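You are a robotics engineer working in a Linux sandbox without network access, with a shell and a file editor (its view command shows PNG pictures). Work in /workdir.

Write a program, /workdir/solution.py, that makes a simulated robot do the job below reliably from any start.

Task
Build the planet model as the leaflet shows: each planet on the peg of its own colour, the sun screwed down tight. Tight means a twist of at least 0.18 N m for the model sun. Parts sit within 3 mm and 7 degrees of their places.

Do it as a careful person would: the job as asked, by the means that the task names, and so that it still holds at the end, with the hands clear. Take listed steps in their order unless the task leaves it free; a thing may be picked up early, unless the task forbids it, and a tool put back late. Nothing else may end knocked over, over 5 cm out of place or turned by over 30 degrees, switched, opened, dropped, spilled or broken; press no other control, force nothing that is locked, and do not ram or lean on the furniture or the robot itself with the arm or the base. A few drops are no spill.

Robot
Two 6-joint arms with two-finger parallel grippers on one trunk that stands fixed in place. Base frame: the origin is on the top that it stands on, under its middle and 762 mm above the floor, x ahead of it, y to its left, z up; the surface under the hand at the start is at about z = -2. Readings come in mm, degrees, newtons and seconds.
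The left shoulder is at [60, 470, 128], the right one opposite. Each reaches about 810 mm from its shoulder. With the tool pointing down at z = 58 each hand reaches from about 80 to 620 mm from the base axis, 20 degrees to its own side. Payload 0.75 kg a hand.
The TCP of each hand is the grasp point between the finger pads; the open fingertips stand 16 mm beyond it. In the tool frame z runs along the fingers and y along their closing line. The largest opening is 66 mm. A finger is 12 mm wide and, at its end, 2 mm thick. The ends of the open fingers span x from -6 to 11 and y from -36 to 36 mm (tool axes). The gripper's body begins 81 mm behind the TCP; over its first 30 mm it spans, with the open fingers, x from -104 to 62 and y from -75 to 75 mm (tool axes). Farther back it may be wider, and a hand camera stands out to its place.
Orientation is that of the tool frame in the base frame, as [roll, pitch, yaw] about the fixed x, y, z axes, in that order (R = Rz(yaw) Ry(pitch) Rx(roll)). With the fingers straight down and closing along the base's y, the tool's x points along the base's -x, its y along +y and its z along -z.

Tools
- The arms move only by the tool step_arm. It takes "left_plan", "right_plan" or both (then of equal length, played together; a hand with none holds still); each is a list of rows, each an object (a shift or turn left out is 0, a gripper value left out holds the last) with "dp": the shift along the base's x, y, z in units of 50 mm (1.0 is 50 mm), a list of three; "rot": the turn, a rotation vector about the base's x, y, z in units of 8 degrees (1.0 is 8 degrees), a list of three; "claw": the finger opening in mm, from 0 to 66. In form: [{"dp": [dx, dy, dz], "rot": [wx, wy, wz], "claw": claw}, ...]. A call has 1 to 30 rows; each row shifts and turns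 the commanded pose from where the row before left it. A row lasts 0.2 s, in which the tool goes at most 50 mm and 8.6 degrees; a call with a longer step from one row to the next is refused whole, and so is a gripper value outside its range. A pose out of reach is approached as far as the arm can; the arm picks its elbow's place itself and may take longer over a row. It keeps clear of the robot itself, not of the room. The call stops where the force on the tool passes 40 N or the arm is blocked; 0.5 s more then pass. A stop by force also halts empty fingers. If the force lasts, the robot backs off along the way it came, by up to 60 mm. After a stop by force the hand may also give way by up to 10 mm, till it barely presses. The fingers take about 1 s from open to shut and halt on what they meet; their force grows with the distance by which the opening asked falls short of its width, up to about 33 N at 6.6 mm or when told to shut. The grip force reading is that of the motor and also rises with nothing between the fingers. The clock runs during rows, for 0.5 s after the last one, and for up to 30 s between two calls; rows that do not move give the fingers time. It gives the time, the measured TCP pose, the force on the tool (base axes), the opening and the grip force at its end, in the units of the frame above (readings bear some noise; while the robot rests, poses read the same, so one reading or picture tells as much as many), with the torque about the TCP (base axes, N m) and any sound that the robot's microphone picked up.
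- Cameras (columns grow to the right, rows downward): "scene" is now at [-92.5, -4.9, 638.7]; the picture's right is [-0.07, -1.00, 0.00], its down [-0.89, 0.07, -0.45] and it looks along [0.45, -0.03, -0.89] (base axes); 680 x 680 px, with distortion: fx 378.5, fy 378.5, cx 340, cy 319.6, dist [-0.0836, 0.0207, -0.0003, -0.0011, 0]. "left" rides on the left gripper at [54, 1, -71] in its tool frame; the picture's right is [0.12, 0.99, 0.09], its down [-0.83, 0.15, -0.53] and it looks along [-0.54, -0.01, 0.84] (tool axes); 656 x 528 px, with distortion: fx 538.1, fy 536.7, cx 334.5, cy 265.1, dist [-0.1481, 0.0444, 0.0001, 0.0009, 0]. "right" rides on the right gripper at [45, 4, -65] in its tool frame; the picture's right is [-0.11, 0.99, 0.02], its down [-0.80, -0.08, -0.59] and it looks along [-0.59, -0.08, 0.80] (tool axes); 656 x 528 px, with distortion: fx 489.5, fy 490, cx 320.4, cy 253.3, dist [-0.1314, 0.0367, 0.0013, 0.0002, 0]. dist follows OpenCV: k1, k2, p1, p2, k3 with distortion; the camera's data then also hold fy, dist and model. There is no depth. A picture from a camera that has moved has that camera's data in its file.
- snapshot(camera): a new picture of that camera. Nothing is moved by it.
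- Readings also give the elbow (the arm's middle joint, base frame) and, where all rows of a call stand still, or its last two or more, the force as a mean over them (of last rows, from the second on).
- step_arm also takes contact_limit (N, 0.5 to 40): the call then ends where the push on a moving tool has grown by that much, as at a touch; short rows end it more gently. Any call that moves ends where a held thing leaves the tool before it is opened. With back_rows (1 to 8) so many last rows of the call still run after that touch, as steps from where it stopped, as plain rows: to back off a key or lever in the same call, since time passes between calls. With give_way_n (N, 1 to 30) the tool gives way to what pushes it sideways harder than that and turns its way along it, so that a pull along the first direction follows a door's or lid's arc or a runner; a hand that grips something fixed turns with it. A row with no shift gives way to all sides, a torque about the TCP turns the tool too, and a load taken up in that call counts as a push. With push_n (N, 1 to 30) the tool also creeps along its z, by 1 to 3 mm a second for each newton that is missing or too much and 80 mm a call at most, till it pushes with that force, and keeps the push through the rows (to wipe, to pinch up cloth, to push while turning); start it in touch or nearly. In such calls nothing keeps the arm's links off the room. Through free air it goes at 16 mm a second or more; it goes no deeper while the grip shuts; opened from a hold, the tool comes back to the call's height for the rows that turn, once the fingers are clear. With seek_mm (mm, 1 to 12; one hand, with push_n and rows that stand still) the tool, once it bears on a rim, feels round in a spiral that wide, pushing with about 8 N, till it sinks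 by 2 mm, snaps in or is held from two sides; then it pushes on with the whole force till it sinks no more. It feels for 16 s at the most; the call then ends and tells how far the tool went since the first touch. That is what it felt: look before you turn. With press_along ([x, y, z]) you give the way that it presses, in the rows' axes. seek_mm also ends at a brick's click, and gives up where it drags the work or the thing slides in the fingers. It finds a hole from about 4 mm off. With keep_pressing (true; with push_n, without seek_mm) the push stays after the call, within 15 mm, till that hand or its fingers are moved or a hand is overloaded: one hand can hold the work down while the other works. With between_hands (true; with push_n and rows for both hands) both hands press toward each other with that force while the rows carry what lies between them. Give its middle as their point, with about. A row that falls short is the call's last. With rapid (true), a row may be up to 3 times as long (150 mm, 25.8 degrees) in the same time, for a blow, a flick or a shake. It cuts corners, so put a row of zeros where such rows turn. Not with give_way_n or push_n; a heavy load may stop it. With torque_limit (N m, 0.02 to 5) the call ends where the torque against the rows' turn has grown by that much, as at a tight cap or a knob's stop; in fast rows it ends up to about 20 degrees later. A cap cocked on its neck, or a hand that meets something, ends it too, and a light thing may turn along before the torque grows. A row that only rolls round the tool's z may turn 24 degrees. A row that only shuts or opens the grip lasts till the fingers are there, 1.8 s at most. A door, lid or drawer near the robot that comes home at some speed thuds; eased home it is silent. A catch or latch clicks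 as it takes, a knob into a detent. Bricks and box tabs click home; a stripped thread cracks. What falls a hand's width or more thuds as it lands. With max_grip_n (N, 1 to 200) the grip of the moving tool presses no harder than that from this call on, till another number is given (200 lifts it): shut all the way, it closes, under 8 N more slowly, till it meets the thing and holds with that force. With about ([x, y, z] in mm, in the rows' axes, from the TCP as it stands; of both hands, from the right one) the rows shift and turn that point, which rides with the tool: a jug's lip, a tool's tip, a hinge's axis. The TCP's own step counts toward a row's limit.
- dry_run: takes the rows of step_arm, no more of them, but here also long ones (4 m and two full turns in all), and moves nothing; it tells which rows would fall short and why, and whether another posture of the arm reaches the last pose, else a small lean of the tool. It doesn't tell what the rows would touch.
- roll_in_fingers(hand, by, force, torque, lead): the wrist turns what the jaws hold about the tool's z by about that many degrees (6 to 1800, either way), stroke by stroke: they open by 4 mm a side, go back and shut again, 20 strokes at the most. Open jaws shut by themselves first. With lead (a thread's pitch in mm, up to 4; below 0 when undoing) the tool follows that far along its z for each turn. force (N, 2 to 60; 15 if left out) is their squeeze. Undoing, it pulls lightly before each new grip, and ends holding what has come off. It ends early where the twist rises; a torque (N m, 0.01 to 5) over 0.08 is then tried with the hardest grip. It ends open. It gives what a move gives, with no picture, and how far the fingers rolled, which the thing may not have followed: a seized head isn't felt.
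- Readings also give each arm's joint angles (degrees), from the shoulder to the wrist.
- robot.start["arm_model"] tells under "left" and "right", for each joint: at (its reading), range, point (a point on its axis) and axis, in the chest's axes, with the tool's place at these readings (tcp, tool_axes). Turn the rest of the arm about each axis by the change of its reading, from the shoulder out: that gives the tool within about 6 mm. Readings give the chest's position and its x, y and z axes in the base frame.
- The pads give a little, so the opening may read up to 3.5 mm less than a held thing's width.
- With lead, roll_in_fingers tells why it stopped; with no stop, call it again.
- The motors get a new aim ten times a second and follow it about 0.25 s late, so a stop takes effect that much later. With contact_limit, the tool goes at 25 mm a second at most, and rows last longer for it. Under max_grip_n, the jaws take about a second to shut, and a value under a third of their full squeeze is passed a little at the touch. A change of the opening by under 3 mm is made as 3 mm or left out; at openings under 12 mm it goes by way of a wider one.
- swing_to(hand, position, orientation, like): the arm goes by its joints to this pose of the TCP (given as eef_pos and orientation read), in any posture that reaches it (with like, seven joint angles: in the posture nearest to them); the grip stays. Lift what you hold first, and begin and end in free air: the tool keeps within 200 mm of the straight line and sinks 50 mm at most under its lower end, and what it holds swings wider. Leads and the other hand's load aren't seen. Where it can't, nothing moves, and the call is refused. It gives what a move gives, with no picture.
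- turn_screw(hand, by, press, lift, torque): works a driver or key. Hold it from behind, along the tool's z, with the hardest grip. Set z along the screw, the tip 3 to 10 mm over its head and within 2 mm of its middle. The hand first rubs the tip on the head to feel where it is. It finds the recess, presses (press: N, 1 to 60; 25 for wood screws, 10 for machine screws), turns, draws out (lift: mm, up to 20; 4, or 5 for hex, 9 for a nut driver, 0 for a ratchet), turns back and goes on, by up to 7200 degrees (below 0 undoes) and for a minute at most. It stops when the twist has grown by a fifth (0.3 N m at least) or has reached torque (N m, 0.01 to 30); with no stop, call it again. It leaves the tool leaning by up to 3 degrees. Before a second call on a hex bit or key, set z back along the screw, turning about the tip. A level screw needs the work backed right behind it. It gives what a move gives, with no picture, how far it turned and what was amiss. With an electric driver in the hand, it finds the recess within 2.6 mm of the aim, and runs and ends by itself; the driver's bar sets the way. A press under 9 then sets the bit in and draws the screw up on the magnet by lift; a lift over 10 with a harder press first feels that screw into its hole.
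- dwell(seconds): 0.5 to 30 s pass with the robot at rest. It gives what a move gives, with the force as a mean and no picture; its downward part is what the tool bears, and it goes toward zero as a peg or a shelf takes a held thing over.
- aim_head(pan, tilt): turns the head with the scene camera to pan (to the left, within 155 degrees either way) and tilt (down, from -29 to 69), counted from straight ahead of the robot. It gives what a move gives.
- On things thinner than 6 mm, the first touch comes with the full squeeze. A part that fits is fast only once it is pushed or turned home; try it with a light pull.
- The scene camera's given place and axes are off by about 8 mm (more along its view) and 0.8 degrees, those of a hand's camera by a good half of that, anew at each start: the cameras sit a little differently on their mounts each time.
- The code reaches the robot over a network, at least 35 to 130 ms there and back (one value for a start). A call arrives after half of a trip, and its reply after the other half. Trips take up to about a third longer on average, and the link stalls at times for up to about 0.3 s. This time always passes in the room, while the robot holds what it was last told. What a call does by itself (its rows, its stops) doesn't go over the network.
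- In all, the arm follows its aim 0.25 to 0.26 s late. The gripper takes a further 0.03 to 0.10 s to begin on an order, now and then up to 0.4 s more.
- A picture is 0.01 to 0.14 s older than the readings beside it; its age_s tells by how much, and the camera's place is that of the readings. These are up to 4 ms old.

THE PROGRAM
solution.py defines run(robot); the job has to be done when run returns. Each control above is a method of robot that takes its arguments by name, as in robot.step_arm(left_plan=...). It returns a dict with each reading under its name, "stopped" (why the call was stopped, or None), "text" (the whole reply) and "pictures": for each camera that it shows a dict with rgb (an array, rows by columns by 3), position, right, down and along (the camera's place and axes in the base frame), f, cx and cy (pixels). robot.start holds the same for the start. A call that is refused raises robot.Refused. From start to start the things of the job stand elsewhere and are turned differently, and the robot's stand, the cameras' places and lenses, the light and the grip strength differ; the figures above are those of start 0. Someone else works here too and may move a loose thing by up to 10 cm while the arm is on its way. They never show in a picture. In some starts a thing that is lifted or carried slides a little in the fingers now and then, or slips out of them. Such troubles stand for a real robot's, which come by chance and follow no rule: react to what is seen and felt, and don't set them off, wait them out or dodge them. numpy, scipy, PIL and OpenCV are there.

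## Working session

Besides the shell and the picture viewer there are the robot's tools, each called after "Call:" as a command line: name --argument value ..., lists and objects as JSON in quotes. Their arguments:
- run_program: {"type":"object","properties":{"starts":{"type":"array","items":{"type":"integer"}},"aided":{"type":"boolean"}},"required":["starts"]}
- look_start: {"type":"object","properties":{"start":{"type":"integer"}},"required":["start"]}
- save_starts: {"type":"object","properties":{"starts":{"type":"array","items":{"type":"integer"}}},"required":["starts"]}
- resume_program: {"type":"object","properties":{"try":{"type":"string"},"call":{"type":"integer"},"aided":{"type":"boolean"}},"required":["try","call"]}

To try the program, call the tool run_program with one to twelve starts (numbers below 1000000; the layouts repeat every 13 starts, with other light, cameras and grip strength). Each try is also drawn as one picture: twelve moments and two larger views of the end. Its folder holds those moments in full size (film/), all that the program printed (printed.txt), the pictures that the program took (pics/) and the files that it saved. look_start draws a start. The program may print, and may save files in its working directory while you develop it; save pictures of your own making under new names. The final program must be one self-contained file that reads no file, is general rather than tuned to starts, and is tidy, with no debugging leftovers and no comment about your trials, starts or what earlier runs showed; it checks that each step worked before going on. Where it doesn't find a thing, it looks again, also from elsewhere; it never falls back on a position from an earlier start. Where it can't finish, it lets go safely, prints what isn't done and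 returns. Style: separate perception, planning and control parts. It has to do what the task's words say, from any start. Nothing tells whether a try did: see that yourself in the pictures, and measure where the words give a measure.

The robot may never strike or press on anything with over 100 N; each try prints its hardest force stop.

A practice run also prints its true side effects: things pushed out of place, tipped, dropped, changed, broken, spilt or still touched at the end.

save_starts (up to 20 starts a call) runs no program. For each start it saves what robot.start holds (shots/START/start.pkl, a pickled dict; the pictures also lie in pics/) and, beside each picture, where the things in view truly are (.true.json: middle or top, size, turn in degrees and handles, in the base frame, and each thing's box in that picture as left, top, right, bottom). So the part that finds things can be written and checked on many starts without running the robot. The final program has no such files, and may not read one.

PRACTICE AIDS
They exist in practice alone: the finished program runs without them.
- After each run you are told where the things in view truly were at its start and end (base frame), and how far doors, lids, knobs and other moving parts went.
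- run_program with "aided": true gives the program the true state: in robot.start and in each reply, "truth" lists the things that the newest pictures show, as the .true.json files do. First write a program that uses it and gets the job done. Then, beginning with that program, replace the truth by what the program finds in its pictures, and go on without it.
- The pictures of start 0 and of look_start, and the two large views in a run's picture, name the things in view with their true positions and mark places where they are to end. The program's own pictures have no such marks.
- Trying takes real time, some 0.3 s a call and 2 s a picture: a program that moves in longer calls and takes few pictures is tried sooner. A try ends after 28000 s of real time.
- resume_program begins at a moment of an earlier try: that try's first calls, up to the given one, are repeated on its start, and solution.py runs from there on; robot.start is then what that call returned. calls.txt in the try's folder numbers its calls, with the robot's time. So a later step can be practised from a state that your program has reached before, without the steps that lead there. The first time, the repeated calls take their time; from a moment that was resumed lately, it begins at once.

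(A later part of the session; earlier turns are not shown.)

```bash
cd /workdir && cat dev/src/c_wfind.py dev/src/c_xbench.py
```

```text
# ---- Finding things whose place is not known -----------------------------------------

def likeness(tint, name):
    """How like a thing's colour the tints are, from 0 to 1. Glare and shade change a tint's strength."""
    own = np.array(TINTS[name])
    nearest = np.clip(tint @ own / (own @ own), 0.65, 1.4)[..., None] * own
    return np.exp(-(np.linalg.norm(tint - nearest, axis=-1) / (0.1 + 0.25 * np.linalg.norm(own))) ** 2)


def tint_at(view, points):
    pixels = view.project(points)
    pixels = pixels[view.shows(pixels)]
    return np.median(view.sample(view.tint, pixels[None])[0], axis=0) if len(pixels) else np.full(2, 9.0)


def round_about(count):
    return np.exp(2j * np.pi * np.arange(count) / count)


def rectangle(width, length):
    """Points on a rectangle and their normals, as complex numbers."""
    run = np.linspace(-0.45, 0.45, int(min(length, 60)))
    points = np.r_[width / 2 + 1j * length * run, width * run + 0.5j * length]
    normals = np.repeat([1, 1j], len(run))
    return np.r_[points, -points], np.r_[normals, -normals]


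def stencil_mean(image, offsets, weights=1.0):
    """For each pixel, the weighted mean of an image at the given offsets (column + 1j * row) from it."""
    half = int(np.abs(offsets).max()) + 1
    kernel = np.zeros((2 * half + 1, 2 * half + 1), np.float32)
    np.add.at(kernel, tuple(np.round([offsets.imag, offsets.real]).astype(int) + half), weights / len(offsets))
    return cv2.filter2D(np.float32(image), -1, kernel, borderType=cv2.BORDER_CONSTANT)


def outline_scores(edges, offsets, normals):
    """For each pixel, how well an outline round it lies on edges, up to 1."""
    return sum(stencil_mean(edges[..., k], offsets, doubled(normals)[:, k]) for k in (0, 1))


def peaks(scores, count, least):
    """The row and column of the highest local maxima."""
    rows, columns = np.nonzero((scores >= cv2.dilate(scores, np.ones((9, 9)))) & (scores > least))
    order = np.argsort(-scores[rows, columns])[:count]
    return list(zip(rows[order], columns[order]))


class Plane:
    """A square patch of a level plane onto which pictures are laid: x runs along its rows, y down its columns."""

    def __init__(self, centre, half, step):
        x, y = np.meshgrid(*[np.arange(-half, half + step, step)] * 2)
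        self.points = np.dstack([x, y, 0 * x]) + centre
        self.step = step

    def lay(self, view, image):
        """A view's image on the plane, and where the view shows the plane."""
        pixels = view.project(self.points.reshape(-1, 3))
        size = self.points.shape[:2]
        return view.sample(image, pixels.reshape(*size, 2)), view.shows(pixels).reshape(size)

    def colour_map(self, views, name):
        laid = [self.lay(view, view.tint) for view in views]
        return sum(likeness(tint, name) * seen for tint, seen in laid) / np.maximum(sum(seen for _, seen in laid), 1)


def spot_base(view, table):
    """The rough position of the base, a blue disc, or None."""
    plane = Plane([270, -40, table + 14], 330, 3)
    blue = plane.colour_map([view], 'base')
    inside = np.outer([30, 45, 58, 66], round_about(40)).ravel()
    scores = stencil_mean(blue, inside / plane.step) - 2 * stencil_mean(blue, 86 * round_about(60) / plane.step)
    return next((plane.points[peak] - 14 * UP for peak in peaks(scores, 1, 0.3)), None)


def spot_tray(views, guess, reach, turn, growth):
    """The tray whose lilac rim the views show, or None; it is within so many mm, degrees and mm of the guess."""
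    plane = Plane(guess.place[:3, 3] + (guess.height - 2) * UP, reach + 190, 2)
    lilac = plane.colour_map(views, 'tray')
    ridges = cv2.GaussianBlur(lilac, (0, 0), 1.5) - cv2.GaussianBlur(lilac, (0, 0), 6)
    near = np.linalg.norm((plane.points - guess.place[:3, 3])[..., :2], axis=2) <= reach
    best, found = 0.04, None
    for degrees, more in grid((-turn, turn, max(turn + 1, 9)), (-growth, growth, growth // 3 * 2 + 1)):
        tray = Tray(pose(rot=rot_z(yaw_of(guess.place) + np.radians(degrees))), guess.length + more, guess.height)
        rim = rectangle(tray.width, tray.length)[0] * np.exp(1j * yaw_of(tray.place))
        scores = stencil_mean(ridges, rim / plane.step) * near
        for peak in peaks(scores, 1, best):
            tray.place[:3, 3] = *plane.points[peak][:2], guess.place[2, 3]
            best, found = scores[peak], tray
    return found


def flat_edges(view, height):
    """A plane that fills the view, and the edges on it."""
    plane = Plane(view.on_plane(view.matrix[:2, 2], height)[0], 240, 0.8)
    features, seen = plane.lay(view, view.features)
    return plane, edge_field(features) * seen[..., None]


def fit_arm(view, part, T, others, slope):
    """Fits an arm whose hub is about in place and which may lie slope degrees out of level."""
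    if slope:
        twists = turns_about(UP, 9, 1)[:, None] + turns_about(T[:3, 1], slope, 2)
        T = best_twist(view, part.shape, T, twists.reshape(-1, 6), others)
    T = best_twist(view, part.shape, T, turns_about(UP, 6), others)
    T = fit_shape(view, part.shape, T, trust(8, (6, 6, 4)), others, 9.0).pose
    return fit_shape(view, part.shape, T, trust(8, (6, 6, 4)), others)


def ends_agree(view, part, T):
    """Whether the colours of an arm's two pegs suit this pose better than the one half a turn round."""
    tints = []
    for boss in part.shape[3::2]:
        rim = 0.75 * boss.radius * round_about(16)
        tints.append(tint_at(view, carry(T, boss.centre + np.c_[rim.real, rim.imag, np.full(16, boss.half)])))
    own = np.array([TINTS[planet] for planet in ARMS[part.name][:2]])
    return np.max(tints) < 9 and (tints[0] - tints[1]) @ (own[0] - own[1]) > 0


def spot_arms(view, parts, table, others):
    """The fits of those of the orbit arms that the view shows whole. An arm is told by its square hub."""
    top = parts[0].shape[0].half[2] * 2
    plane, edges = flat_edges(view, table + 10 + top)
    side = parts[0].width / plane.step
    offsets, normals = map(np.concatenate, zip(rectangle(side, side), rectangle(0.36 * side, 0.36 * side)))
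    turns = round_about(60)[:15]
    scores = np.array([outline_scores(edges, offsets * turn, normals * turn) for turn in turns])
    found = {}
    for part in parts:
        colour = stencil_mean(plane.colour_map([view], part.name), 0.37 * side * round_about(24))
        fits = []
        for row, column in peaks(scores.max(axis=0) * colour, 3, 0.1):
            for quarter in range(4):
                yaw = np.angle(turns[scores[:, row, column].argmax()]) - part.hub_turn + quarter * np.pi / 2
                T = pose(plane.points[row, column] - top * UP, rot_z(yaw))
                fits += [fit_arm(view, part, T, others, slope) for slope in (0, 26)]
        fits = [fit for fit in fits if fit.holds(0.48, 150) and ends_agree(view, part, fit.pose)]
        if fits:
            found[part.name] = max(fits, key=lambda fit: fit.support)
    return found


def spot_ring(view, parts, table, others):
    """The fit of the ring if the view shows it."""
    part, = parts
    plane, edges = flat_edges(view, table + 15)
    normals = round_about(90)
    scores = np.minimum(*(outline_scores(edges, solid.radius / plane.step * normals, normals) for solid in part.shape))
    fits = [fit_shape(view, part.shape, pose(plane.points[peak] - 6 * UP), trust(10, 5), others)
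            for peak in peaks(scores, 4, 0.12)]
    band = 0.4 * part.width * round_about(24)
    fits = [fit for fit in fits if fit.holds(0.65, 110) and abs(fit.pose[2, 3] - table - 15) < 25
            and likeness(tint_at(view, carry(fit.pose, np.c_[band.real, band.imag, np.full(24, 6)])), 'ring') > 0.2]
    return {part.name: max(fits, key=lambda fit: fit.support)} if fits else {}


def ball_tint(view, centre, radius):
    disc = np.outer([0.3, 0.55, 0.7, 0.82], round_about(12)).ravel() * radius
    return tint_at(view, centre + np.c_[disc.real, disc.imag] @ view.camera[:3, :2].T)


def round_things(view):
    """The outermost circles in the view, each as the fit of a ball with a radius of 10 mm."""
    normals = round_about(120)
    circles = []
    for radius in 11 * 1.05 ** np.arange(40):
        scores = outline_scores(view.edges, radius * normals, normals)
        circles += [(scores[peak], radius, np.array(peak[::-1], float)) for peak in peaks(scores, 12, 0.28)]
    fits, taken = [], []
    for _, radius, pixel in sorted(circles, key=lambda circle: -circle[0] * circle[1] ** 0.7):
        if any(np.linalg.norm(pixel - other) < max(radius, size) for other, size in taken):
            continue
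        rays = view.rays([pixel, pixel + [radius, 0], pixel - [radius, 0]])
        centre = view.eye + rays[0] * 20 / np.linalg.norm(rays[1] - rays[2])
        fit = fit_shape(view, [Ball(10)], pose(centre), trust(20, 1), first_reach=2.5)
        if fit.holds(0.45, 55):
            fits.append(fit)
            taken.append((pixel, radius))
    return fits


def spot_balls(view, parts, table, others):
    """The rough fits of those balls of sun and planets that the view shows. They are told by size and colour."""
    known = [solid for solid in others if 5 < getattr(solid.solid, 'radius', 0) < 30]
    options = []
    for index, fit in enumerate(round_things(view)):
        sight = fit.pose[:3, 3] - view.eye
        if hidden_by(known, view.eye, view.eye + 900 * unit([sight]), 0.0).any():
            continue
        tint = ball_tint(view, fit.pose[:3, 3], 10)
        for part in parts:
            heights = view.eye[2] + sight[2] / 10 * np.array([part.width / 2, part.shape[0].radius])
            seen = np.clip(table + 3 + part.foot, *np.sort(heights))
            height = np.clip(seen, table + part.shape[0].radius, table + 5 + part.foot)
            merit = fit.support * likeness(tint, part.name) * np.exp(-((seen - height) / 22) ** 2)
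            centre = view.eye + sight * ((height + table + 3 + part.foot) / 2 - view.eye[2]) / sight[2]
            options.append((merit, index, part.name, Fit(pose(centre), merit, fit.count)))
    found, used = {}, set()
    for merit, index, name, fit in sorted(options, key=lambda option: -option[0]):
        if merit > 0.22 and index not in used:
            used.add(index)
            found.setdefault(name, fit)
    return found


SPOTTERS = {'arm': spot_arms, 'ring': spot_ring, 'globe': spot_balls}


def lie_of(part, sightings, others):
    """The fit of a globe that may stand or lie, from views paired with its ball's rough centre in each."""
    rays = [unit(centre - view.eye) for view, centre in sightings]
    weights = [np.eye(3) - 0.97 * np.outer(ray, ray) for ray in rays]
    middle = np.linalg.solve(sum(weights), sum(w @ centre for w, (_, centre) in zip(weights, sightings)))
    turns = [np.eye(3)] + [part.lying(azimuth) @ rot_y(-further) for azimuth in np.angle(round_about(24))
                           for further in np.radians([0, 25, 50])]

    def fits(turn):
        return [fit_shape(view, part.shape, pose(view.eye + ray * (ray @ (middle - view.eye)), turn),
                          trust(3, 6 if turn[2, 2] < 1 else 2), others, 7.0) for ray, (view, _) in zip(rays, sightings)]

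    def merit(fit):
        return fit.count * (fit.support - 0.45)

    return max(max(map(fits, turns), key=lambda group: sum(map(merit, group))), key=merit)


# ---- Keeping track of things whose place is known ------------------------------------

class Bench:
    """What is known of where things are."""

    def __init__(self):
        self.kit = Kit(0.97)
        self.table = 0.0
        self.base = None
        self.trays = {}
        self.loose = {}         # the poses of the parts that lie about
        self.mounted = {}       # the poses of the mounted parts on their carriers

    def pose_of(self, name):
        if name in self.mounted:
            return self.pose_of(self.kit.parts[name].carrier) @ self.mounted[name]
        return self.base if name == 'base' else self.loose[name]

    def seat_of(self, part):
        return self.pose_of(part.carrier) @ part.seat

    def shape_of(self, names, frame=np.eye(4)):
        """The named parts as one shape in the given frame."""
        return [solid for name in names
                for solid in placed(self.kit.parts[name].shape, inverse(frame) @ self.pose_of(name))]

    def solids(self, but=None):
        """The trays and all parts but one."""
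        walls = [wall for tray in self.trays.values() for wall in tray.walls]
        names = () if self.base is None else ('base', *self.mounted, *self.loose)
        return walls + self.shape_of(name for name in names if name != but)

    def find_model(self, view, covers):
        """Finds the model wherever it stands in the view; covers are solids in front of it."""
        found = locate_by_stars(view, self.kit, levelled(raised(self.base, self.table - self.base[2, 3])), (4, 0.02))
        if found is None:
            return False
        shape = self.shape_of(self.mounted, self.base)
        turns = [found[0] @ pose(rot=rot_z(k * np.pi / 2)) for k in range(4 if self.mounted else 1)]
        self.base = max(turns, key=lambda T: fit_shape(
            view, shape, best_twist(view, shape, T, turns_about(UP, 7), covers), trust(1, 1), covers).support)
        self._track_arms(view, covers)
        dbg('  found model', show(self.base), found[1])
        return True

    def track_model(self, view, covers, reach):
        """Corrects the poses of the base and its arms; False if the model is not within reach mm of its place."""
        shape = self.shape_of(['base', *self.mounted], self.base)
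        covers = covers + self.shape_of(self.loose)
        found = locate_by_stars(view, self.kit, self.base, (1.5, 0.007))
        if found and np.linalg.norm(twist_between(self.base, found[0]) * np.repeat([1, 100], 3)) < 15:
            start, prior = found[0], trust(0.4, (0.2, 0.2, 0.05))
        else:
            start = best_twist(view, shape, self.base, level_shifts(view, self.base, reach), covers)
            prior = trust((3, 3, 2), (0.5, 0.5, 0.2))
        fit = fit_shape(view, shape, start, prior, covers, 8.0)
        note('model', view, shape, fit, self.base, found and found[1])
        if not fit.holds(0.35, 60):
            return False
        self.base = fit.pose
        self._track_arms(view, covers)
        return True

    def _track_arms(self, view, covers):
        """The arms have some play on the post."""
        for name in ARMS.keys() & self.mounted.keys():
            part, others = self.kit.parts[name], covers + self.solids(name)
            T = best_twist(view, part.shape, self.seat_of(part), turns_about(UP, 8), others)
            fit = fit_shape(view, part.shape, T, trust(0.3, (0.3, 0.3, 3)), others)
            if fit.holds(0.5, 50):
                self.mounted[name] = pose(part.seat[:3, 3], rot_z(yaw_of(inverse(self.base) @ fit.pose)))

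    def track_seat(self, view, part, covers):
        """A part's seat, measured on its carrier."""
        if part.carrier == 'base':
            return self.seat_of(part)
        carrier, start = self.kit.parts[part.carrier], self.pose_of(part.carrier)
        prior = trust(0.4, (0.4, 0.4, 2)) if carrier.kind == 'arm' else trust((2, 2, 0.7), 0.3)
        fit = fit_shape(view, carrier.shape, start, prior, covers + self.solids(carrier.name), 9.0)
        note('carrier', view, carrier.shape, fit, start)
        return fit.pose @ part.seat if fit.holds(0.4) else None

    def track_loose(self, view, part, reach):
        """Corrects a loose part's pose; False if it is not within reach mm of it, or lies differently."""
        at, others = self.loose[part.name], self.solids(part.name)
        T = best_twist(view, part.shape, at, level_shifts(view, at, reach), others)
        if part.kind == 'arm':
            T = best_twist(view, part.shape, T, turns_about(UP, 4), others)
        standing = part.kind == 'globe' and tilt_of(at) < 3
        fit = fit_shape(view, part.shape, T, trust((8, 8, 5), 0.5 if standing else 2), others, 8.0)
        note('loose ' + part.name, view, part.shape, fit, at)
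        if not fit.holds(0.5):
            return False
        if part.kind == 'globe':
            stem = fit_shape(view, part.shape[1:2], fit.pose, trust(0.3, 1), others + placed(part.shape[::2], fit.pose))
            colour = likeness(ball_tint(view, fit.pose[:3, 3], part.shape[0].radius), part.name)
            dbg('   stem', round(stem.support, 2), stem.count, 'colour', round(colour, 2))
            if colour < 0.1 or (stem.count >= 12 and stem.support < 0.35):
                return False
        self.loose[part.name] = fit.pose
        return True

    def fit_on_seat(self, view, part):
        """The fit of a part on its seat or anywhere on the way down to it."""
        seat, others = self.seat_of(part), self.solids(part.name)
        twists = np.outer(np.arange(0, part.travel + 3, 0.5), np.r_[UP, 0, 0, 0])
        if part.kind == 'arm':
            twists = (twists[::2, None] + turns_about(UP, 6, 1)).reshape(-1, 6)
        start = best_twist(view, part.shape, seat, twists, others)
        fit = fit_shape(view, part.shape, start, trust((0.5, 0.5, 5), 3), others, 7.0)
        note('on seat ' + part.name, view, part.shape, fit, seat)
        return fit


def fit_in_fingers(view, part, held):
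    """The fit of a part that is held about so in the tool; it may have slid and swung between the pads."""
    start, axes = view.tool @ held, view.tool[:3, :3]
    prior = trust((2, 1, 2), (3, 5, 3), axes)
    fits = [fit_shape(view, part.shape, start, prior, first_reach=8.0)]
    for x, z, swing in sorted(grid((-9, 9, 7), (-6, 9, 6), (-16, 16, 3)), key=lambda v: np.abs(v) @ [1, 1, 0.4]):
        if fits[-1].holds(0.75):
            break
        T = nudged(start, np.r_[axes @ [x, 0, z], axes[:, 1] * np.radians(swing)])
        fits.append(fit_shape(view, part.shape, fit_shape(view, part.shape, T, prior, first_reach=14.0).pose, prior))
    fit = max(fits, key=lambda fit: fit.support * min(fit.count, 60))
    note('held ' + part.name, view, part.shape, fit, start, len(fits))
    return fit
```

```bash
cd /workdir && cat dev/src/d_plan.py dev/src/e_hand.py
```

```text
# ======================================================================================
# Planning
# ======================================================================================

HAND_BODY = np.vstack([grid((34, 66, 4), (-18, 18, 4), (-81, -54, 3)),
                       grid((-30, 40, 5), (-75, 75, 11), (-105, -81, 2)),
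                       grid((-104, -30, 6), (-30, 30, 5), (-105, -81, 2)),
                       grid((-35, 35, 3), (-35, 35, 3), (-230, -130, 4))])
TRUNK = [Drum(0, 45, 0, 700), Drum(0, 62, 0, 20)]
MODEL_YAW = np.radians(-135)        # turned so, the model lets the left hand hold each arm square to its hub


def finger_points(opening):
    """Points on the fingers, in the tool's axes."""
    mix = np.array([[1, 0, 0, 0], [0, 1, 0, 0], [0, 0, 1, 0], [0, 0, 0, 1], [.5, 0, .5, 0], [0, .5, 0, .5]])
    depths = FINGER_TIP - 88 * np.linspace(0, 1, 14) ** 1.4
    return np.vstack([mix @ finger_section(z, side, opening) for z in depths for side in (-1, 1)])


def opening_for(part):
    return min(part.width + 16, 66)


def awkwardness(hand, tool, opening, rise, solids, bench):
    """How unfit a tool pose is for work: infinite where the hand can't be there and rise mm above."""
    q = hand.calibration.readings_for(tool, 6)
    if q is None or not hand.reaches(raised(tool, rise), 6):
        return np.inf
    body = carry(tool, HAND_BODY)
    points = np.vstack([body, carry(tool, finger_points(opening))])
    points = np.vstack([points, points + 15 * UP])
    gaps = np.array([body[:, 2].min() - bench.table - 5] + [solid.distance(points).min() for solid in solids])
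    stretch = np.linalg.norm(tool[:3, 3] - tool[:3, 2] * Chain.HAND - hand.chain.shoulder)
    tray = bench.trays[hand.side]
    beyond_tray = body[:, 0].max() - tray.place[0, 3] - tray.width / 2 - 10
    excess = [*(7 - gaps) / 2, (stretch - 550) / 20, beyond_tray / 25, abs(q[3]) / 0.9, abs(q[5]) / 2.5,
              (0.6 - q[4]) / 0.2]
    return np.sum(np.maximum(excess, 0) ** 2)


def globe_grips(part, at):
    """Tool poses that take a globe by its ball, each after its penalty."""
    tilt = np.radians(tilt_of(at))
    lying = tilt > 0.4
    room = max(part.width / 2, part.foot * np.cos(tilt) + part.shape[1].radius * np.sin(tilt)) - 1.2
    first = np.degrees(np.arctan2(at[1, 2], at[0, 2])) if lying else 0
    pitches = {-38: 1, -30: 0.5, -20: 0, 0: 0, 20: 0, 38: 1} if lying else {28: 0, 20: 1, 36: 0.5, 46: 2}
    for heading, (pitch, penalty) in itertools.product(first + np.arange(0, 360, 15), pitches.items()):
        rot = tool_rot(heading, pitch)
        tool = pose(at[:3, 3] - rot @ [4.5, 0, 3.0], rot)
        below = at[2, 3] - carry(tool, finger_section(FINGER_TIP, 1, 0))[:, 2].min()
        back = (UP - rot[:, 2]) / (1 - rot[2, 2])
        askew = abs(rot[:, 1] @ at[:3, 2])
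        if askew < 0.7:
            yield penalty + 4 * askew, shifted(tool, back * max(below - room, 0))
            if lying:
                yield penalty + 4 * askew + 5, shifted(tool, back * (below - 5))


def flat_grips(part, at):
    """Tool poses that take an arm by its hub, the base by its post or the ring by its rim, each after its penalty."""
    step = {'arm': 90 if part.hub_turn else 180, 'base': 90, 'ring': 15}[part.kind]
    tip = {'arm': 6.8 if part.hub_turn else 2.5, 'base': 36.0, 'ring': -1.0}[part.kind]
    pitches = {0: 0, 10: 0.2, 20: 0.8, 30: 2, 40: 5, -12: 1}
    for heading, (pitch, penalty) in itertools.product(np.arange(0, 360, step), pitches.items()):
        rot = tool_rot(heading + np.degrees(part.hub_turn), pitch)
        lean = np.sin(np.radians(pitch))
        yield penalty, at @ pose((tip + 5 * abs(lean)) * UP - rot @ [3.5 + 3 * lean, 0, FINGER_TIP], rot)


@dataclass
class Goal:
    pose: np.ndarray
    final: bool             # the part's seat, as against a resting place on the way to it
    penalty: float = 0.0


@dataclass
class Transfer:
    cost: float
    hand: object = None
    grip: np.ndarray = None         # the tool's pose when it takes the part
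    release: np.ndarray = None      # and when it sets it down
    goal: Goal = None


def resting_places(hand, part, bench):
    """Goals on the free table beside the trunk, where a globe can be stood up or laid in a handier way."""
    spots = grid((95, 55, 3), (200, 260, 3), (bench.table, bench.table, 1)) * [1, np.sign(hand.chain.shoulder[1]), 1]
    spot = max(spots, key=lambda spot: min(gap_to(bench.solids(part.name), spot[None]), 65))
    goals = [Goal(pose(spot + part.foot * UP), False, 14.0)]
    if part.kind == 'globe':
        goals += [Goal(pose(spot + part.width / 2 * UP, part.lying(azimuth)), False, 28.0) for azimuth in (-0.4, 0.4)]
    return goals


def release_for(hand, part, held, goal, bench):
    """The least awkward tool pose that sets a part, held so, down at a goal; it is given after its cost."""
    solids = bench.solids(part.name) + TRUNK
    spins = np.angle(round_about(24)) if part.kind in ('globe', 'ring') or not goal.final else [0]
    tools = [goal.pose @ pose(rot=rot_z(spin)) @ inverse(held) for spin in spins]
    costs = [awkwardness(hand, tool, part.width + 8, part.travel + 16, solids, bench) for tool in tools]
    stem_unseen = part.kind == 'globe' and goal.final and (held[0, 2] > -0.3 or abs(held[1, 2]) > 0.3)
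    return min(costs) + goal.penalty + 40 * stem_unseen, tools[np.argmin(costs)]


def plan_transfer(hand, part, goals, bench):
    """The least awkward way for a hand to take a part to one of the goals."""
    at = bench.pose_of(part.name)
    globe = part.kind == 'globe'
    solids = bench.solids(part.name) + TRUNK + (placed(part.shape[1:2], at) if globe else [])
    grips = [(penalty + awkwardness(hand, tool, opening_for(part), 40, solids, bench), tool)
             for penalty, tool in (globe_grips if globe else flat_grips)(part, at)]
    best, releases = Transfer(np.inf), {}
    for (cost, grip), goal in itertools.product(sorted(grips, key=lambda grip: grip[0]), goals):
        if cost + goal.penalty >= best.cost:
            continue
        held = inverse(grip) @ at
        if part.kind in ('globe', 'ring'):
            held = held @ pose(rot=rot_z(np.arctan2(-held[1, 0], held[1, 1])))
        key = (id(goal), *np.round(held[:3, 2], 2), *np.round(held[:3, 3]))
        if key not in releases:
            releases[key] = release_for(hand, part, held, goal, bench)
        more, release = releases[key]
        if np.isfinite(more):
            more += 0.3 * abs(hand.joints_for(grip)[5] - hand.joints_for(release)[5])
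        if cost + more < best.cost:
            best = Transfer(cost + more, hand, grip, release, goal)
    return best


def building_site(hands, bench):
    """A pose for the base that both hands reach well and where neither it nor its lowest arm meets a tray."""
    base, arm = bench.kit.parts['base'], bench.kit.parts[LEAFLET_ORDER[0]]
    points = np.vstack([base.surface, carry(arm.seat, arm.surface)])
    solids = bench.solids('base')

    def cost(T):
        far = max(np.linalg.norm((T[:3, 3] - hand.chain.shoulder)[:2]) for hand in hands)
        excess = [(far - 490) / 30, (235 - np.linalg.norm(T[:2, 3])) / 15, (20 - gap_to(solids, carry(T, points))) / 4]
        return np.sum(np.maximum(excess, 0) ** 2)

    sites = grid((170, 280, 23), (-140, 40, 37), (bench.table, bench.table, 1))
    return min((pose(site, rot_z(MODEL_YAW)) for site in sites), key=cost)


def stand_off(hand, tool, height):
    """A reachable pose above and behind the given one, from which the camera still looks at the same spot."""
    back = tool[:3, :3] @ (hand.calibration.mount[:3, 3] - [4, 0, 14])
    aside = unit(back * [1, 1, 0]) * min(np.linalg.norm(back[:2]) / max(back[2], 1), 0.6)
    poses = [shifted(tool, height * share * (UP + slant * aside)) for share in (1, 0.7, 0.4) for slant in (1, 0.5, 0)]
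    return next((T for T in poses if hand.reaches(T)), tool)


def aimed_at(hand, target, heading, pitch, roll, distance):
    """A reachable pose from which the camera sees the target, or None; heading counts from the arm's direction."""
    away = target - hand.chain.shoulder
    mount = hand.calibration.mount
    for k in range(16):
        rot = tool_rot(np.degrees(np.arctan2(away[1], away[0])) + heading * max(1 - k / 14, 0), pitch + 3 * k, roll)
        tool = pose(target - rot @ (mount[:3, 2] * distance + mount[:3, 3]) - rot[:, 0] * [15, 15, 0], rot)
        tool[2, 3] = max(tool[2, 3], 110)
        if hand.reaches(tool, 12) and gap_to(TRUNK, carry(tool, HAND_BODY)) > 10:
            return tool
    return None


def lifted_clear(hand, q, solids, floor, margin):
    """The posture q with the shoulder turned back till hand and load are above floor and margin mm off the solids."""
    local = np.vstack([HAND_BODY, finger_points(hand.opening),
                       carry(hand.held, hand.part.surface) if hand.part else finger_points(66 - hand.opening / 2)])
    for _ in range(20):
        tool = hand.calibration.tool(q)
        points = carry(tool, local)
        lack = max(floor - points[:, 2].min(), margin - gap_to(solids, points))
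        if lack <= 0:
            break
        q = q - np.eye(6)[1] * (lack + 4) / np.linalg.norm((tool[:3, 3] - hand.chain.shoulder)[:2])
    return q


def route(hand, goal, bench):
    """Joint readings along a way to the posture goal that rises, swings evenly over all that is known and sinks."""
    knots = np.linspace(hand.q, goal, 15)
    solids = bench.solids()
    floor = bench.table + (40 if hand.part else 90)
    lifts = np.array([q[1] - lifted_clear(hand, q, solids, floor, 18)[1] for q in knots])
    knots[:, 1] -= np.maximum.reduce([lifts, np.r_[lifts[1:], 0], np.r_[0, lifts[:-1]]])
    knots = np.vstack([hand.q, knots, goal])
    twists = np.array([twist_between(*pair) for pair in itertools.pairwise(map(hand.chain.forward, knots))])
    rows = np.maximum(np.linalg.norm(twists[:, :3] * [1, 1, 1.4], axis=1) / 34,
                      np.linalg.norm(twists[:, 3:], axis=1) / 0.125)
    way = np.r_[0, np.cumsum(rows + 1e-6)]
    speeds = np.r_[0.4, np.ones(int(way[-1])), 0.6, 0.25]
    stops = np.cumsum(speeds) / speeds.sum() * way[-1]
    return list(np.array([np.interp(stops, way, joint) for joint in knots.T]).T)


# ======================================================================================
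# Control
# ======================================================================================

class Trouble(Exception):
    """A step did not work out."""


class Hand:
    """One arm with its gripper and camera. Poses given to it and by it are true ones, as far as calibrated.

    A joint moves only once its motor's aim leads it by more than its friction allows. The hand keeps track of
    the aim and adds the needed lead to each move.
    """

    FRICTION = np.radians([0.15, 0.28, 0.38, 0.16, 0.15, 0.12])
    FRICTION_PER_LOAD = np.radians([0, 0.074, 0, 0, 0, 0])
    DROOP_PER_LOAD = np.radians([0, 0.15, 0.12, 0, 0, 0])

    def __init__(self, robot, side):
        self.robot, self.side = robot, side
        self.chain = Chain(robot.start['arm_model'][side], robot.start['chest position'])
        self.part = self.held = None        # what the hand holds, and its pose in the tool
        self._read(robot.start)
        self.aim = self.q
        picture = robot.start['pictures'].get(side) or robot.snapshot(camera=side)['pictures'][side]
        self.calibration = Calibration(self.chain, inverse(self.chain.forward(self.q)) @ stated_pose(picture))

    def _read(self, reply):
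        stated = pose(reply[self.side + '_eef_pos'],
                      Rotation.from_euler('xyz', reply[self.side + '_orientation'], degrees=True).as_matrix())
        q = np.radians(np.delete(reply[self.side + '_joint angles'], 2))
        noise = np.r_[0.1, 0.1, 0.1, np.radians([0.05, 0.05, 0.05])]
        rates = np.vstack([self.chain.jacobian(q, stated[:3, 3]) / noise[:, None], np.eye(6) / np.radians(0.04)])
        miss = np.r_[twist_between(self.chain.forward(q), stated) / noise, np.zeros(6)]
        self.q = q + np.linalg.lstsq(rates, miss, rcond=None)[0]
        self.opening = reply[self.side + '_gripper_width']
        self.twist = -stated[:3, 2] @ reply[self.side + '_ft_torque']

    @property
    def tool(self):
        return self.calibration.tool(self.q)

    @property
    def load(self):
        """The solids of what the hand holds."""
        return placed(self.part.shape, self.tool @ self.held) if self.part else []

    def look(self):
        picture = self.robot.snapshot(camera=self.side)['pictures'][self.side]
        return View(picture, self.calibration.camera(self.q), self.tool, self.opening)

    def reaches(self, tool, spare=3.0):
        return self.calibration.readings_for(tool, spare) is not None

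    def joints_for(self, tool):
        q = self.calibration.readings_for(tool, 1.5)
        if q is None:
            raise Trouble(f'the {self.side} hand cannot reach {np.round(tool[:3, 3])}')
        return q

    def _friction(self, q):
        return self.FRICTION + self.FRICTION_PER_LOAD * np.abs(self.chain.gravity(q))

    def _droop(self, q):
        return self.DROOP_PER_LOAD * self.chain.gravity(q)

    def _step(self, rows, expected_stop=None, **options):
        """Plays rows and says whether all were played; any stop but the expected kind is trouble."""
        for first in range(0, len(rows), 30):
            try:
                reply = self.robot.step_arm(**{self.side + '_plan': rows[first:first + 30]}, **options)
            except self.robot.Refused as refusal:
                raise Trouble(f'a move of the {self.side} hand was refused: {refusal}') from None
            self._read(reply)
            if reply['stopped']:
                self.aim = self.q + self._droop(self.q)
                if expected_stop and expected_stop in reply['stopped']:
                    return False
                raise Trouble(reply['stopped'])
        return True

    def follow(self, path, claw=None, free=True):
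        """Runs through a list of joint readings, one row each; free says that nothing will hold the tool back."""
        aims, anchor, expected, way = [self.aim], self.q, self.q, np.zeros(6)
        for q in path:
            moving = np.abs(q - anchor) > np.radians(0.08)
            way = np.where(moving, np.sign(q - anchor), way)
            anchor = np.where(moving, q, anchor)
            friction = self._friction(q)
            aims.append(q + way * friction)
            expected = np.clip(expected, aims[-1] - friction, aims[-1] + friction)
        rows = []
        for a, b in itertools.pairwise(self.chain.forward(q - self._droop(q)) for q in aims):
            twist = twist_between(a, b) / np.repeat([50.0, np.radians(8)], 3)
            count = int(max(np.linalg.norm(twist[:3]), np.linalg.norm(twist[3:]))) + 1
            rows += [{'dp': list(twist[:3] / count), 'rot': list(twist[3:] / count)} for _ in range(count)]
        if claw is not None:
            rows[0]['claw'] = float(claw)
        self._step(rows + [{}])
        surprise = (self.q - expected) * free
        self.aim = aims[-1] + surprise - 0.5 * np.clip(surprise, -0.007, 0.007)
        if np.abs(surprise).max() > np.radians(4):
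            self.aim = self.q + self._droop(self.q)
            raise Trouble(f'the {self.side} hand fell short of its goal')

    def slide(self, goal, step=15.0, free=True):
        """Goes straight to a pose, by step mm or a third as many degrees a row."""
        start = self.tool
        twist = twist_between(start, goal)
        count = int(max(np.linalg.norm(twist[:3]), 3 * np.degrees(np.linalg.norm(twist[3:]))) / step) + 1
        self.follow([self.joints_for(nudged(start, twist * k / count)) for k in range(1, count + 1)], free=free)

    def nudge(self, *shifts, free=True):
        """Makes small shifts without turning, which is the arm's finest kind of move."""
        rows, tool, q = [], self.tool, self.q
        for shift in shifts:
            count = int(np.linalg.norm(shift) / 4) + 1
            tool = shifted(tool, shift)
            before, q = q, self.joints_for(tool)
            way = (self.chain.forward(q) - self.chain.forward(before))[:3, 3]
            rows += [{'dp': list(way / 50 / count)}] * count
        aim = self.aim + q - self.q
        self._step(rows + [{}])
        lead = self._friction(self.q)
        self.aim = np.clip(aim, self.q - lead, self.q + lead) if free else aim

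    def slant(self, away):
        """A steep direction down which all big joints keep turning one way; it leans towards away if it can."""
        outward = unit((self.tool[:3, 3] - self.chain.shoulder) * [1, 1, 0])
        sideways = np.cross(UP, outward)
        return UP + 0.35 * np.copysign(1, sideways @ away) * sideways + 0.15 * outward

    def bring(self, point, target):
        """Nudges a point that rides with the tool to a target and gives what it then misses by."""
        self.nudge(target - carry(self.tool, point))
        dbg('   bring', target - carry(self.tool, point))
        return target - carry(self.tool, point)

    def lower(self, way):
        """Goes down till something stops it, which is expected after way mm. Gives how far it then presses beyond."""
        top = self.tool[2, 3]
        while top - self.tool[2, 3] < way + 5:
            before = self.tool[2, 3]
            step = np.clip(way - (top - before) + 5, 5, 8)
            self.nudge(-step * UP, free=False)
            lag = step - (before - self.tool[2, 3])
            dbg('   lower', round(top - self.tool[2, 3], 1), 'of', round(way, 1), 'lag', round(lag, 1), force(self))
            if lag > 3.2:
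                return lag
        return 0.0

    @property
    def roll_angle(self):
        """The last joint's angle in degrees, counted the way that a screw is tightened."""
        return np.degrees(self.chain.sense * self.q[5])

    def roll(self, degrees, step=22.0, **options):
        """Turns the last joint, step degrees a row; False if a limit on the torque ended that."""
        count = int(abs(degrees) / step) + 1
        axis = self.chain.forward(self.aim - self._droop(self.aim))[:3, 2]
        self.aim = self.aim + np.eye(6)[5] * self.chain.sense * np.radians(degrees)
        return self._step([{'rot': list(axis * degrees / count / 8)}] * count + [{}] * 2, 'torque', **options)

    def set_fingers(self, opening):
        self._step([{'claw': float(np.clip(opening, 0, 66))}, {}, {}])
```

```bash
cd /workdir && sed -n 1,290p dev/src/f_job.py
```

```text
class Crew:
    """The two hands; only one of them at a time leaves its own side of the bench."""

    def __init__(self, robot, bench):
        self.robot, self.bench = robot, bench
        self.hands = self.left, self.right = Hand(robot, 'left'), Hand(robot, 'right')
        self.out = list(self.hands)

    def park(self, but=None):
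        for hand in [hand for hand in self.out if hand is not but]:
            tool = pose([280, 0.96 * hand.chain.shoulder[1], 230], tool_rot(0))
            hand.follow(route(hand, hand.joints_for(tool), self.bench))
            self.out.remove(hand)

    def go(self, hand, q, claw=None):
        self.park(but=hand)
        self.out = [hand]
        hand.follow(route(hand, q, self.bench), claw)

    def view_of(self, hand, target, heading=0, pitch=-12, roll=0, distance=320):
        """A hand's picture of the target, or None if it can't get there."""
        tool = aimed_at(hand, target, heading, pitch, roll, distance)
        if tool is None:
            return None
        q = lifted_clear(hand, hand.joints_for(tool), self.bench.solids(), self.bench.table + 100, 25)
        self.go(hand, q, None if hand.part else 66)
        return hand.look()

    def overviews(self):
        """Pictures from the head, turned further and further round, with both hands out of the way."""
        self.park()
        yield View(self.robot.snapshot(camera='scene')['pictures']['scene'])
        for pan, tilt in ((0, 55), (-25, 60), (25, 60)):
            self.robot.aim_head(pan=pan, tilt=tilt)
            yield View(self.robot.snapshot(camera='scene')['pictures']['scene'])


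class Scout:
    """Moves the cameras to find things."""

    # Heading, pitch, roll and distance of the views that calibrate a hand.
    STAR_VIEWS = ((0, 5, 0, 300), (-65, 0, 0, 240), (-30, -15, 0, 230), (0, 0, 20, 250),
                  (65, 0, 0, 240), (30, -15, 0, 230), (0, 0, -20, 250), (0, 20, 0, 300))

    def __init__(self, crew):
        self.crew, self.bench = crew, crew.bench

    def get_bearings(self):
        """Finds the base and the trays roughly."""
        guesses = {'left': Tray(pose([320, 200, 0]), 242, 19), 'right': Tray(pose([320, -360, 0]), 234, 12)}
        for view in self.crew.overviews():
            trays = {side: spot_tray([view], guess, 140, 36, 21) for side, guess in guesses.items()}
            base = spot_base(view, self.bench.table)
            if base is not None and all(trays.values()):
                self.bench.base, self.bench.trays = pose(base, rot_z(-np.pi / 2)), trays
                return
        raise Trouble('the base and the two trays are not all in sight')

    def _glance_at_base(self):
        for view in self.crew.overviews():
            base = spot_base(view, self.bench.table)
            if base is not None:
                self.bench.base = pose(base, self.bench.base[:3, :3])
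                return
        raise Trouble('the base is not in sight')

    def calibrate(self, hand, scale_spread):
        """Calibrates a hand on the base's stars and gives the views that it took."""
        bench, sightings, views, blind = self.bench, [], [], 0
        for manner in self.STAR_VIEWS * 4:
            view = self.crew.view_of(hand, bench.base[:3, 3] + 10 * UP, *manner)
            found = view and locate_by_stars(view, bench.kit, bench.base, (50, 1))
            blind = 0 if found else blind + 1
            if not found:
                if blind % 3 == 0:
                    self._glance_at_base()
                continue
            if np.linalg.norm((found[0] - bench.base)[:2, 3]) > 30:
                sightings, views = [], []
            bench.base = levelled(found[0])
            sightings.append((hand.q, inverse(view.camera) @ found[0]))
            views.append(view)
            if len(sightings) < len(self.STAR_VIEWS):
                continue
            calibration, base, factor, misses = fit_calibration(hand.calibration, sightings, scale_spread)
            dbg('calib', hand.side, misses, show(base), factor * bench.kit.scale, np.degrees(calibration.values[:10]))
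            if misses.max() < 1.1:
                hand.calibration, bench.base, bench.kit = calibration, base, Kit(factor * bench.kit.scale)
                for view, (q, _) in zip(views, sightings):
                    view.camera = calibration.camera(q)
                return views
            worst = 0 if misses.argmax() < 3 else misses.argmax()
            del sightings[worst], views[worst]
        raise Trouble(f'the {hand.side} hand could not be calibrated')

    def measure_tray(self, side, views):
        guess = self.bench.trays[side]
        guess.place[2, 3] = self.bench.table
        self.bench.trays[side] = spot_tray(views, guess, 45, 4, 6) or guess
        dbg('tray', side, show(self.bench.trays[side].place), self.bench.trays[side].length, 'was', show(guess.place))

    def find_model(self, first):
        """Finds the model anew, with the given hand if it can."""
        other, = (hand for hand in self.crew.hands if hand is not first)
        for hand in (first, first, other):
            for heading in (0, 50, -50):
                view = self.crew.view_of(hand, self.bench.base[:3, 3], heading, -12, 0, 300)
                if view and self.bench.find_model(view, hand.load):
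                    return
            self._glance_at_base()
        raise Trouble('the model cannot be made out')

    def _spot(self, view, kind, decoys=()):
        parts = [part for part in self.bench.kit.parts.values()
                 if part.kind == kind and part.name not in self.bench.mounted]
        found = SPOTTERS[kind](view, parts, self.bench.table, self.bench.solids() + list(decoys))
        for name, fit in found.items():
            note('spot ' + name, view, self.bench.kit.parts[name].shape, fit, pose())
        return found

    def survey(self, hand, kinds):
        """Finds the parts of these kinds in the tray on a hand's side."""
        tray, views = self.bench.trays[hand.side].place, []
        away = tray[:3, 3] - hand.chain.shoulder
        heading = np.degrees(yaw_of(tray) - np.arctan2(away[1], away[0]))
        wanted = {part.name for part in self.bench.kit.parts.values() if part.kind in kinds}
        for offset in ((20, 30, 15), (20, -30, 15), (-40, 0, 15), (70, 0, 15)):
            view = self.crew.view_of(hand, carry(tray, offset), heading)
            if view is None:
                continue
            views.append(view)
            for kind in {self.bench.kit.parts[name].kind for name in wanted - self.bench.loose.keys()}:
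                for name, fit in self._spot(view, kind).items():
                    self.bench.loose.setdefault(name, fit.pose)
            if len(views) > 1 and wanted <= self.bench.loose.keys():
                break
        self.measure_tray(hand.side, views)

    def search(self, part, near):
        """Looks for a part, first near a place and then further and further from it."""
        near = np.array([min(near[0], 430), near[1], self.bench.table + 15])
        spots = sorted(grid((30, 430, 4), (-500, 340, 8), (near[2], near[2], 1)),
                       key=lambda spot: np.linalg.norm(spot - near))
        decoys = []
        for spot, heading in zip([near] * 3 + spots, itertools.cycle((0, 55, -55))):
            hand = self.crew.left if spot[1] > (80 if part.kind == 'globe' else -100) else self.crew.right
            view = self.crew.view_of(hand, spot, heading)
            found = self._spot(view, part.kind, decoys) if view else {}
            fit = found.pop(part.name, None)
            self.bench.loose.update({name: other.pose for name, other in found.items() if other.support > 0.55})
            if fit and part.kind == 'globe':
                decoys += placed(part.shape[:1], fit.pose)
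                fit = self._examine(hand, part, fit.pose[:3, 3])
            if fit:
                self.bench.loose[part.name] = fit.pose
                return
        raise Trouble(f'the {part.name} is nowhere to be seen')

    def _examine(self, hand, part, centre):
        """The fit of a globe from near views, or None if there is no such globe."""
        sightings = []
        for heading, pitch in ((-60, -5), (60, -5), (0, -25), (0, 15)):
            view = self.crew.view_of(hand, centre, heading, pitch, 0, 200)
            fit = view and self._spot(view, 'globe').get(part.name)
            if fit and np.linalg.norm(fit.pose[:3, 3] - centre) < 40:
                sightings.append((view, fit.pose[:3, 3]))
            if len(sightings) == 2:
                break
        if not sightings:
            return None
        fit = lie_of(part, sightings, self.bench.solids())
        note('lie ' + part.name, sightings[-1][0], part.shape, fit, pose(), tilt_of(fit.pose))
        return fit if fit.holds(0.5) else None

    def strays(self):
        """The mounted planets and ring that are not seen on their seats."""
        bench, hand = self.bench, self.crew.right
        self.find_model(hand)
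        fits = {name: [] for name in bench.mounted if bench.kit.parts[name].carrier != 'base'}
        for heading in (-55, 55):
            view = self.crew.view_of(hand, bench.base[:3, 3] + 60 * UP, heading, -5, 0, 290)
            if view and bench.track_model(view, [], 10):
                for name in fits:
                    fits[name].append(bench.fit_on_seat(view, bench.kit.parts[name]))
        return [name for name, seen in fits.items()
                if any(fit.count > 60 for fit in seen) and not any(fit.holds(0.4) for fit in seen)]


class Fitter:
    """Takes parts and puts them in their places."""

    # Where round the measured place one try after the other aims, in mm along and across the line of sight.
    AIMS = ((0, 0), (0, 0), (1.3, 0), (-1.3, 0), (0, 1.3), (0, -1.3))
    STROKE = 160.0          # how far the last joint turns to either side, in degrees
    TIGHT = 0.3             # N m; the leaflet asks for 0.18 at least

    def __init__(self, crew, scout):
        self.crew, self.scout, self.bench = crew, scout, crew.bench

    def _close_on(self, hand, part, grip):
        """Comes down to a grip from above and shuts the fingers on the part."""
        pads = np.array([3.0, 0, 10])
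        target, slant = carry(grip, pads), hand.slant(hand.tool[:3, 3] - grip[:3, 3])
        hand.slide(shifted(grip, 10 * UP + 12 * slant))
        for above in (10 * UP + 4 * slant, 10 * UP, 2.5 * UP, 0):
            hand.bring(pads, target + above)
        self._shut(hand, part)

    @staticmethod
    def _shut(hand, part):
        hand.set_fingers(0)
        dbg('gripped', hand.opening, part.width)
        if not part.width - 4.5 < hand.opening < part.width + 2:
            hand.set_fingers(opening_for(part))
            raise Trouble(f'the fingers did not get hold of the {part.name}')

    def _let_go(self, hand, pressing, rise):
        """Eases off, opens the fingers and rises clear of the part."""
        part = hand.part
        self.bench.loose[part.name] = hand.tool @ hand.held
        hand.nudge(max(pressing - 1, 0) * UP, free=False)
        hand.part = None
        hand.set_fingers(part.width + 9)
        hand.slide(raised(hand.tool, rise), 10)

    def move_base(self):
        """Sets the base down where both hands can work on it."""
        bench, hand, part = self.bench, self.crew.right, self.bench.kit.parts['base']
        site = building_site(self.crew.hands, bench)
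        transfer = plan_transfer(hand, part, [Goal(site, True)], bench)
        dbg('site', show(site), transfer.cost)
        if transfer.hand is None:
            raise Trouble('the base is out of reach')
        held = inverse(transfer.grip) @ bench.base
        self.crew.go(hand, hand.joints_for(stand_off(hand, raised(transfer.grip, 35), 30)), 30)
        if not bench.track_model(hand.look(), [], 7):
            raise Trouble('the base is not where it was')
        hand.slide(raised(bench.base @ inverse(held), 45))
        self._close_on(hand, part, bench.base @ inverse(held))
        hand.slide(raised(hand.tool, 20), 5, free=False)
        hand.slide(raised(transfer.release, 20), 12, free=False)
        hand.slide(transfer.release, 5, free=False)
        bench.base = site
        hand.set_fingers(30)
        hand.slide(raised(transfer.release, 60))
        self.scout.find_model(hand)
        miss = twist_between(site, bench.base)
        if np.linalg.norm(miss[:2]) > 12 or abs(miss[5]) > 0.2 or tilt_of(bench.base) > 2.5:
            raise Trouble('the base did not come to rest where it should')

    def _goals(self, hand, part):
        goals = [Goal(self.bench.seat_of(part), True)]
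        return goals + resting_places(hand, part, self.bench) if part.kind == 'globe' else goals

    def take(self, part):
        """Picks up a loose part and gives the hand that holds it."""
        bench = self.bench
        transfer = min((plan_transfer(hand, part, self._goals(hand, part), bench) for hand in self.crew.hands),
                       key=lambda transfer: transfer.cost)
        if transfer.cost > 90:
            raise Trouble(f'there is no way to get at the {part.name}')
        hand, held = transfer.hand, inverse(transfer.grip) @ bench.loose[part.name]
        dbg('plan', hand.side, round(transfer.cost, 1), transfer.goal.penalty, manner(transfer.grip), manner(transfer.release))
        for height, reach in ((85, 18), (30 + part.foot / 2, 5)):
            above = stand_off(hand, bench.loose[part.name] @ inverse(held), height)
            if reach > 10:
                self.crew.go(hand, hand.joints_for(above), opening_for(part))
            else:
                hand.slide(above)
            if not bench.track_loose(hand.look(), part, reach):
                raise Trouble(f'the {part.name} is not as it was')
        self._close_on(hand, part, bench.loose[part.name] @ inverse(held))
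        at = bench.loose.pop(part.name)
        hand.part, hand.held = part, inverse(hand.tool) @ at
        off_seat = (inverse(bench.seat_of(part)) @ at)[:3, 3]
        threaded = np.linalg.norm(off_seat[:2]) < 6
        hand.slide(raised(hand.tool, max(30, threaded * (part.travel - off_seat[2] + 8))), 8, free=not threaded)
        self._check_grip(hand, hand.look())
        return hand

    @staticmethod
    def _check_grip(hand, view):
        fit = fit_in_fingers(view, hand.part, hand.held)
        if not fit.holds(0.4):
            raise Trouble(f'the {hand.part.name} cannot be made out between the fingers')
        hand.held = inverse(hand.tool) @ fit.pose

    def deliver(self, hand):
        """Mounts what a hand holds, or sets it down for a better grip."""
```

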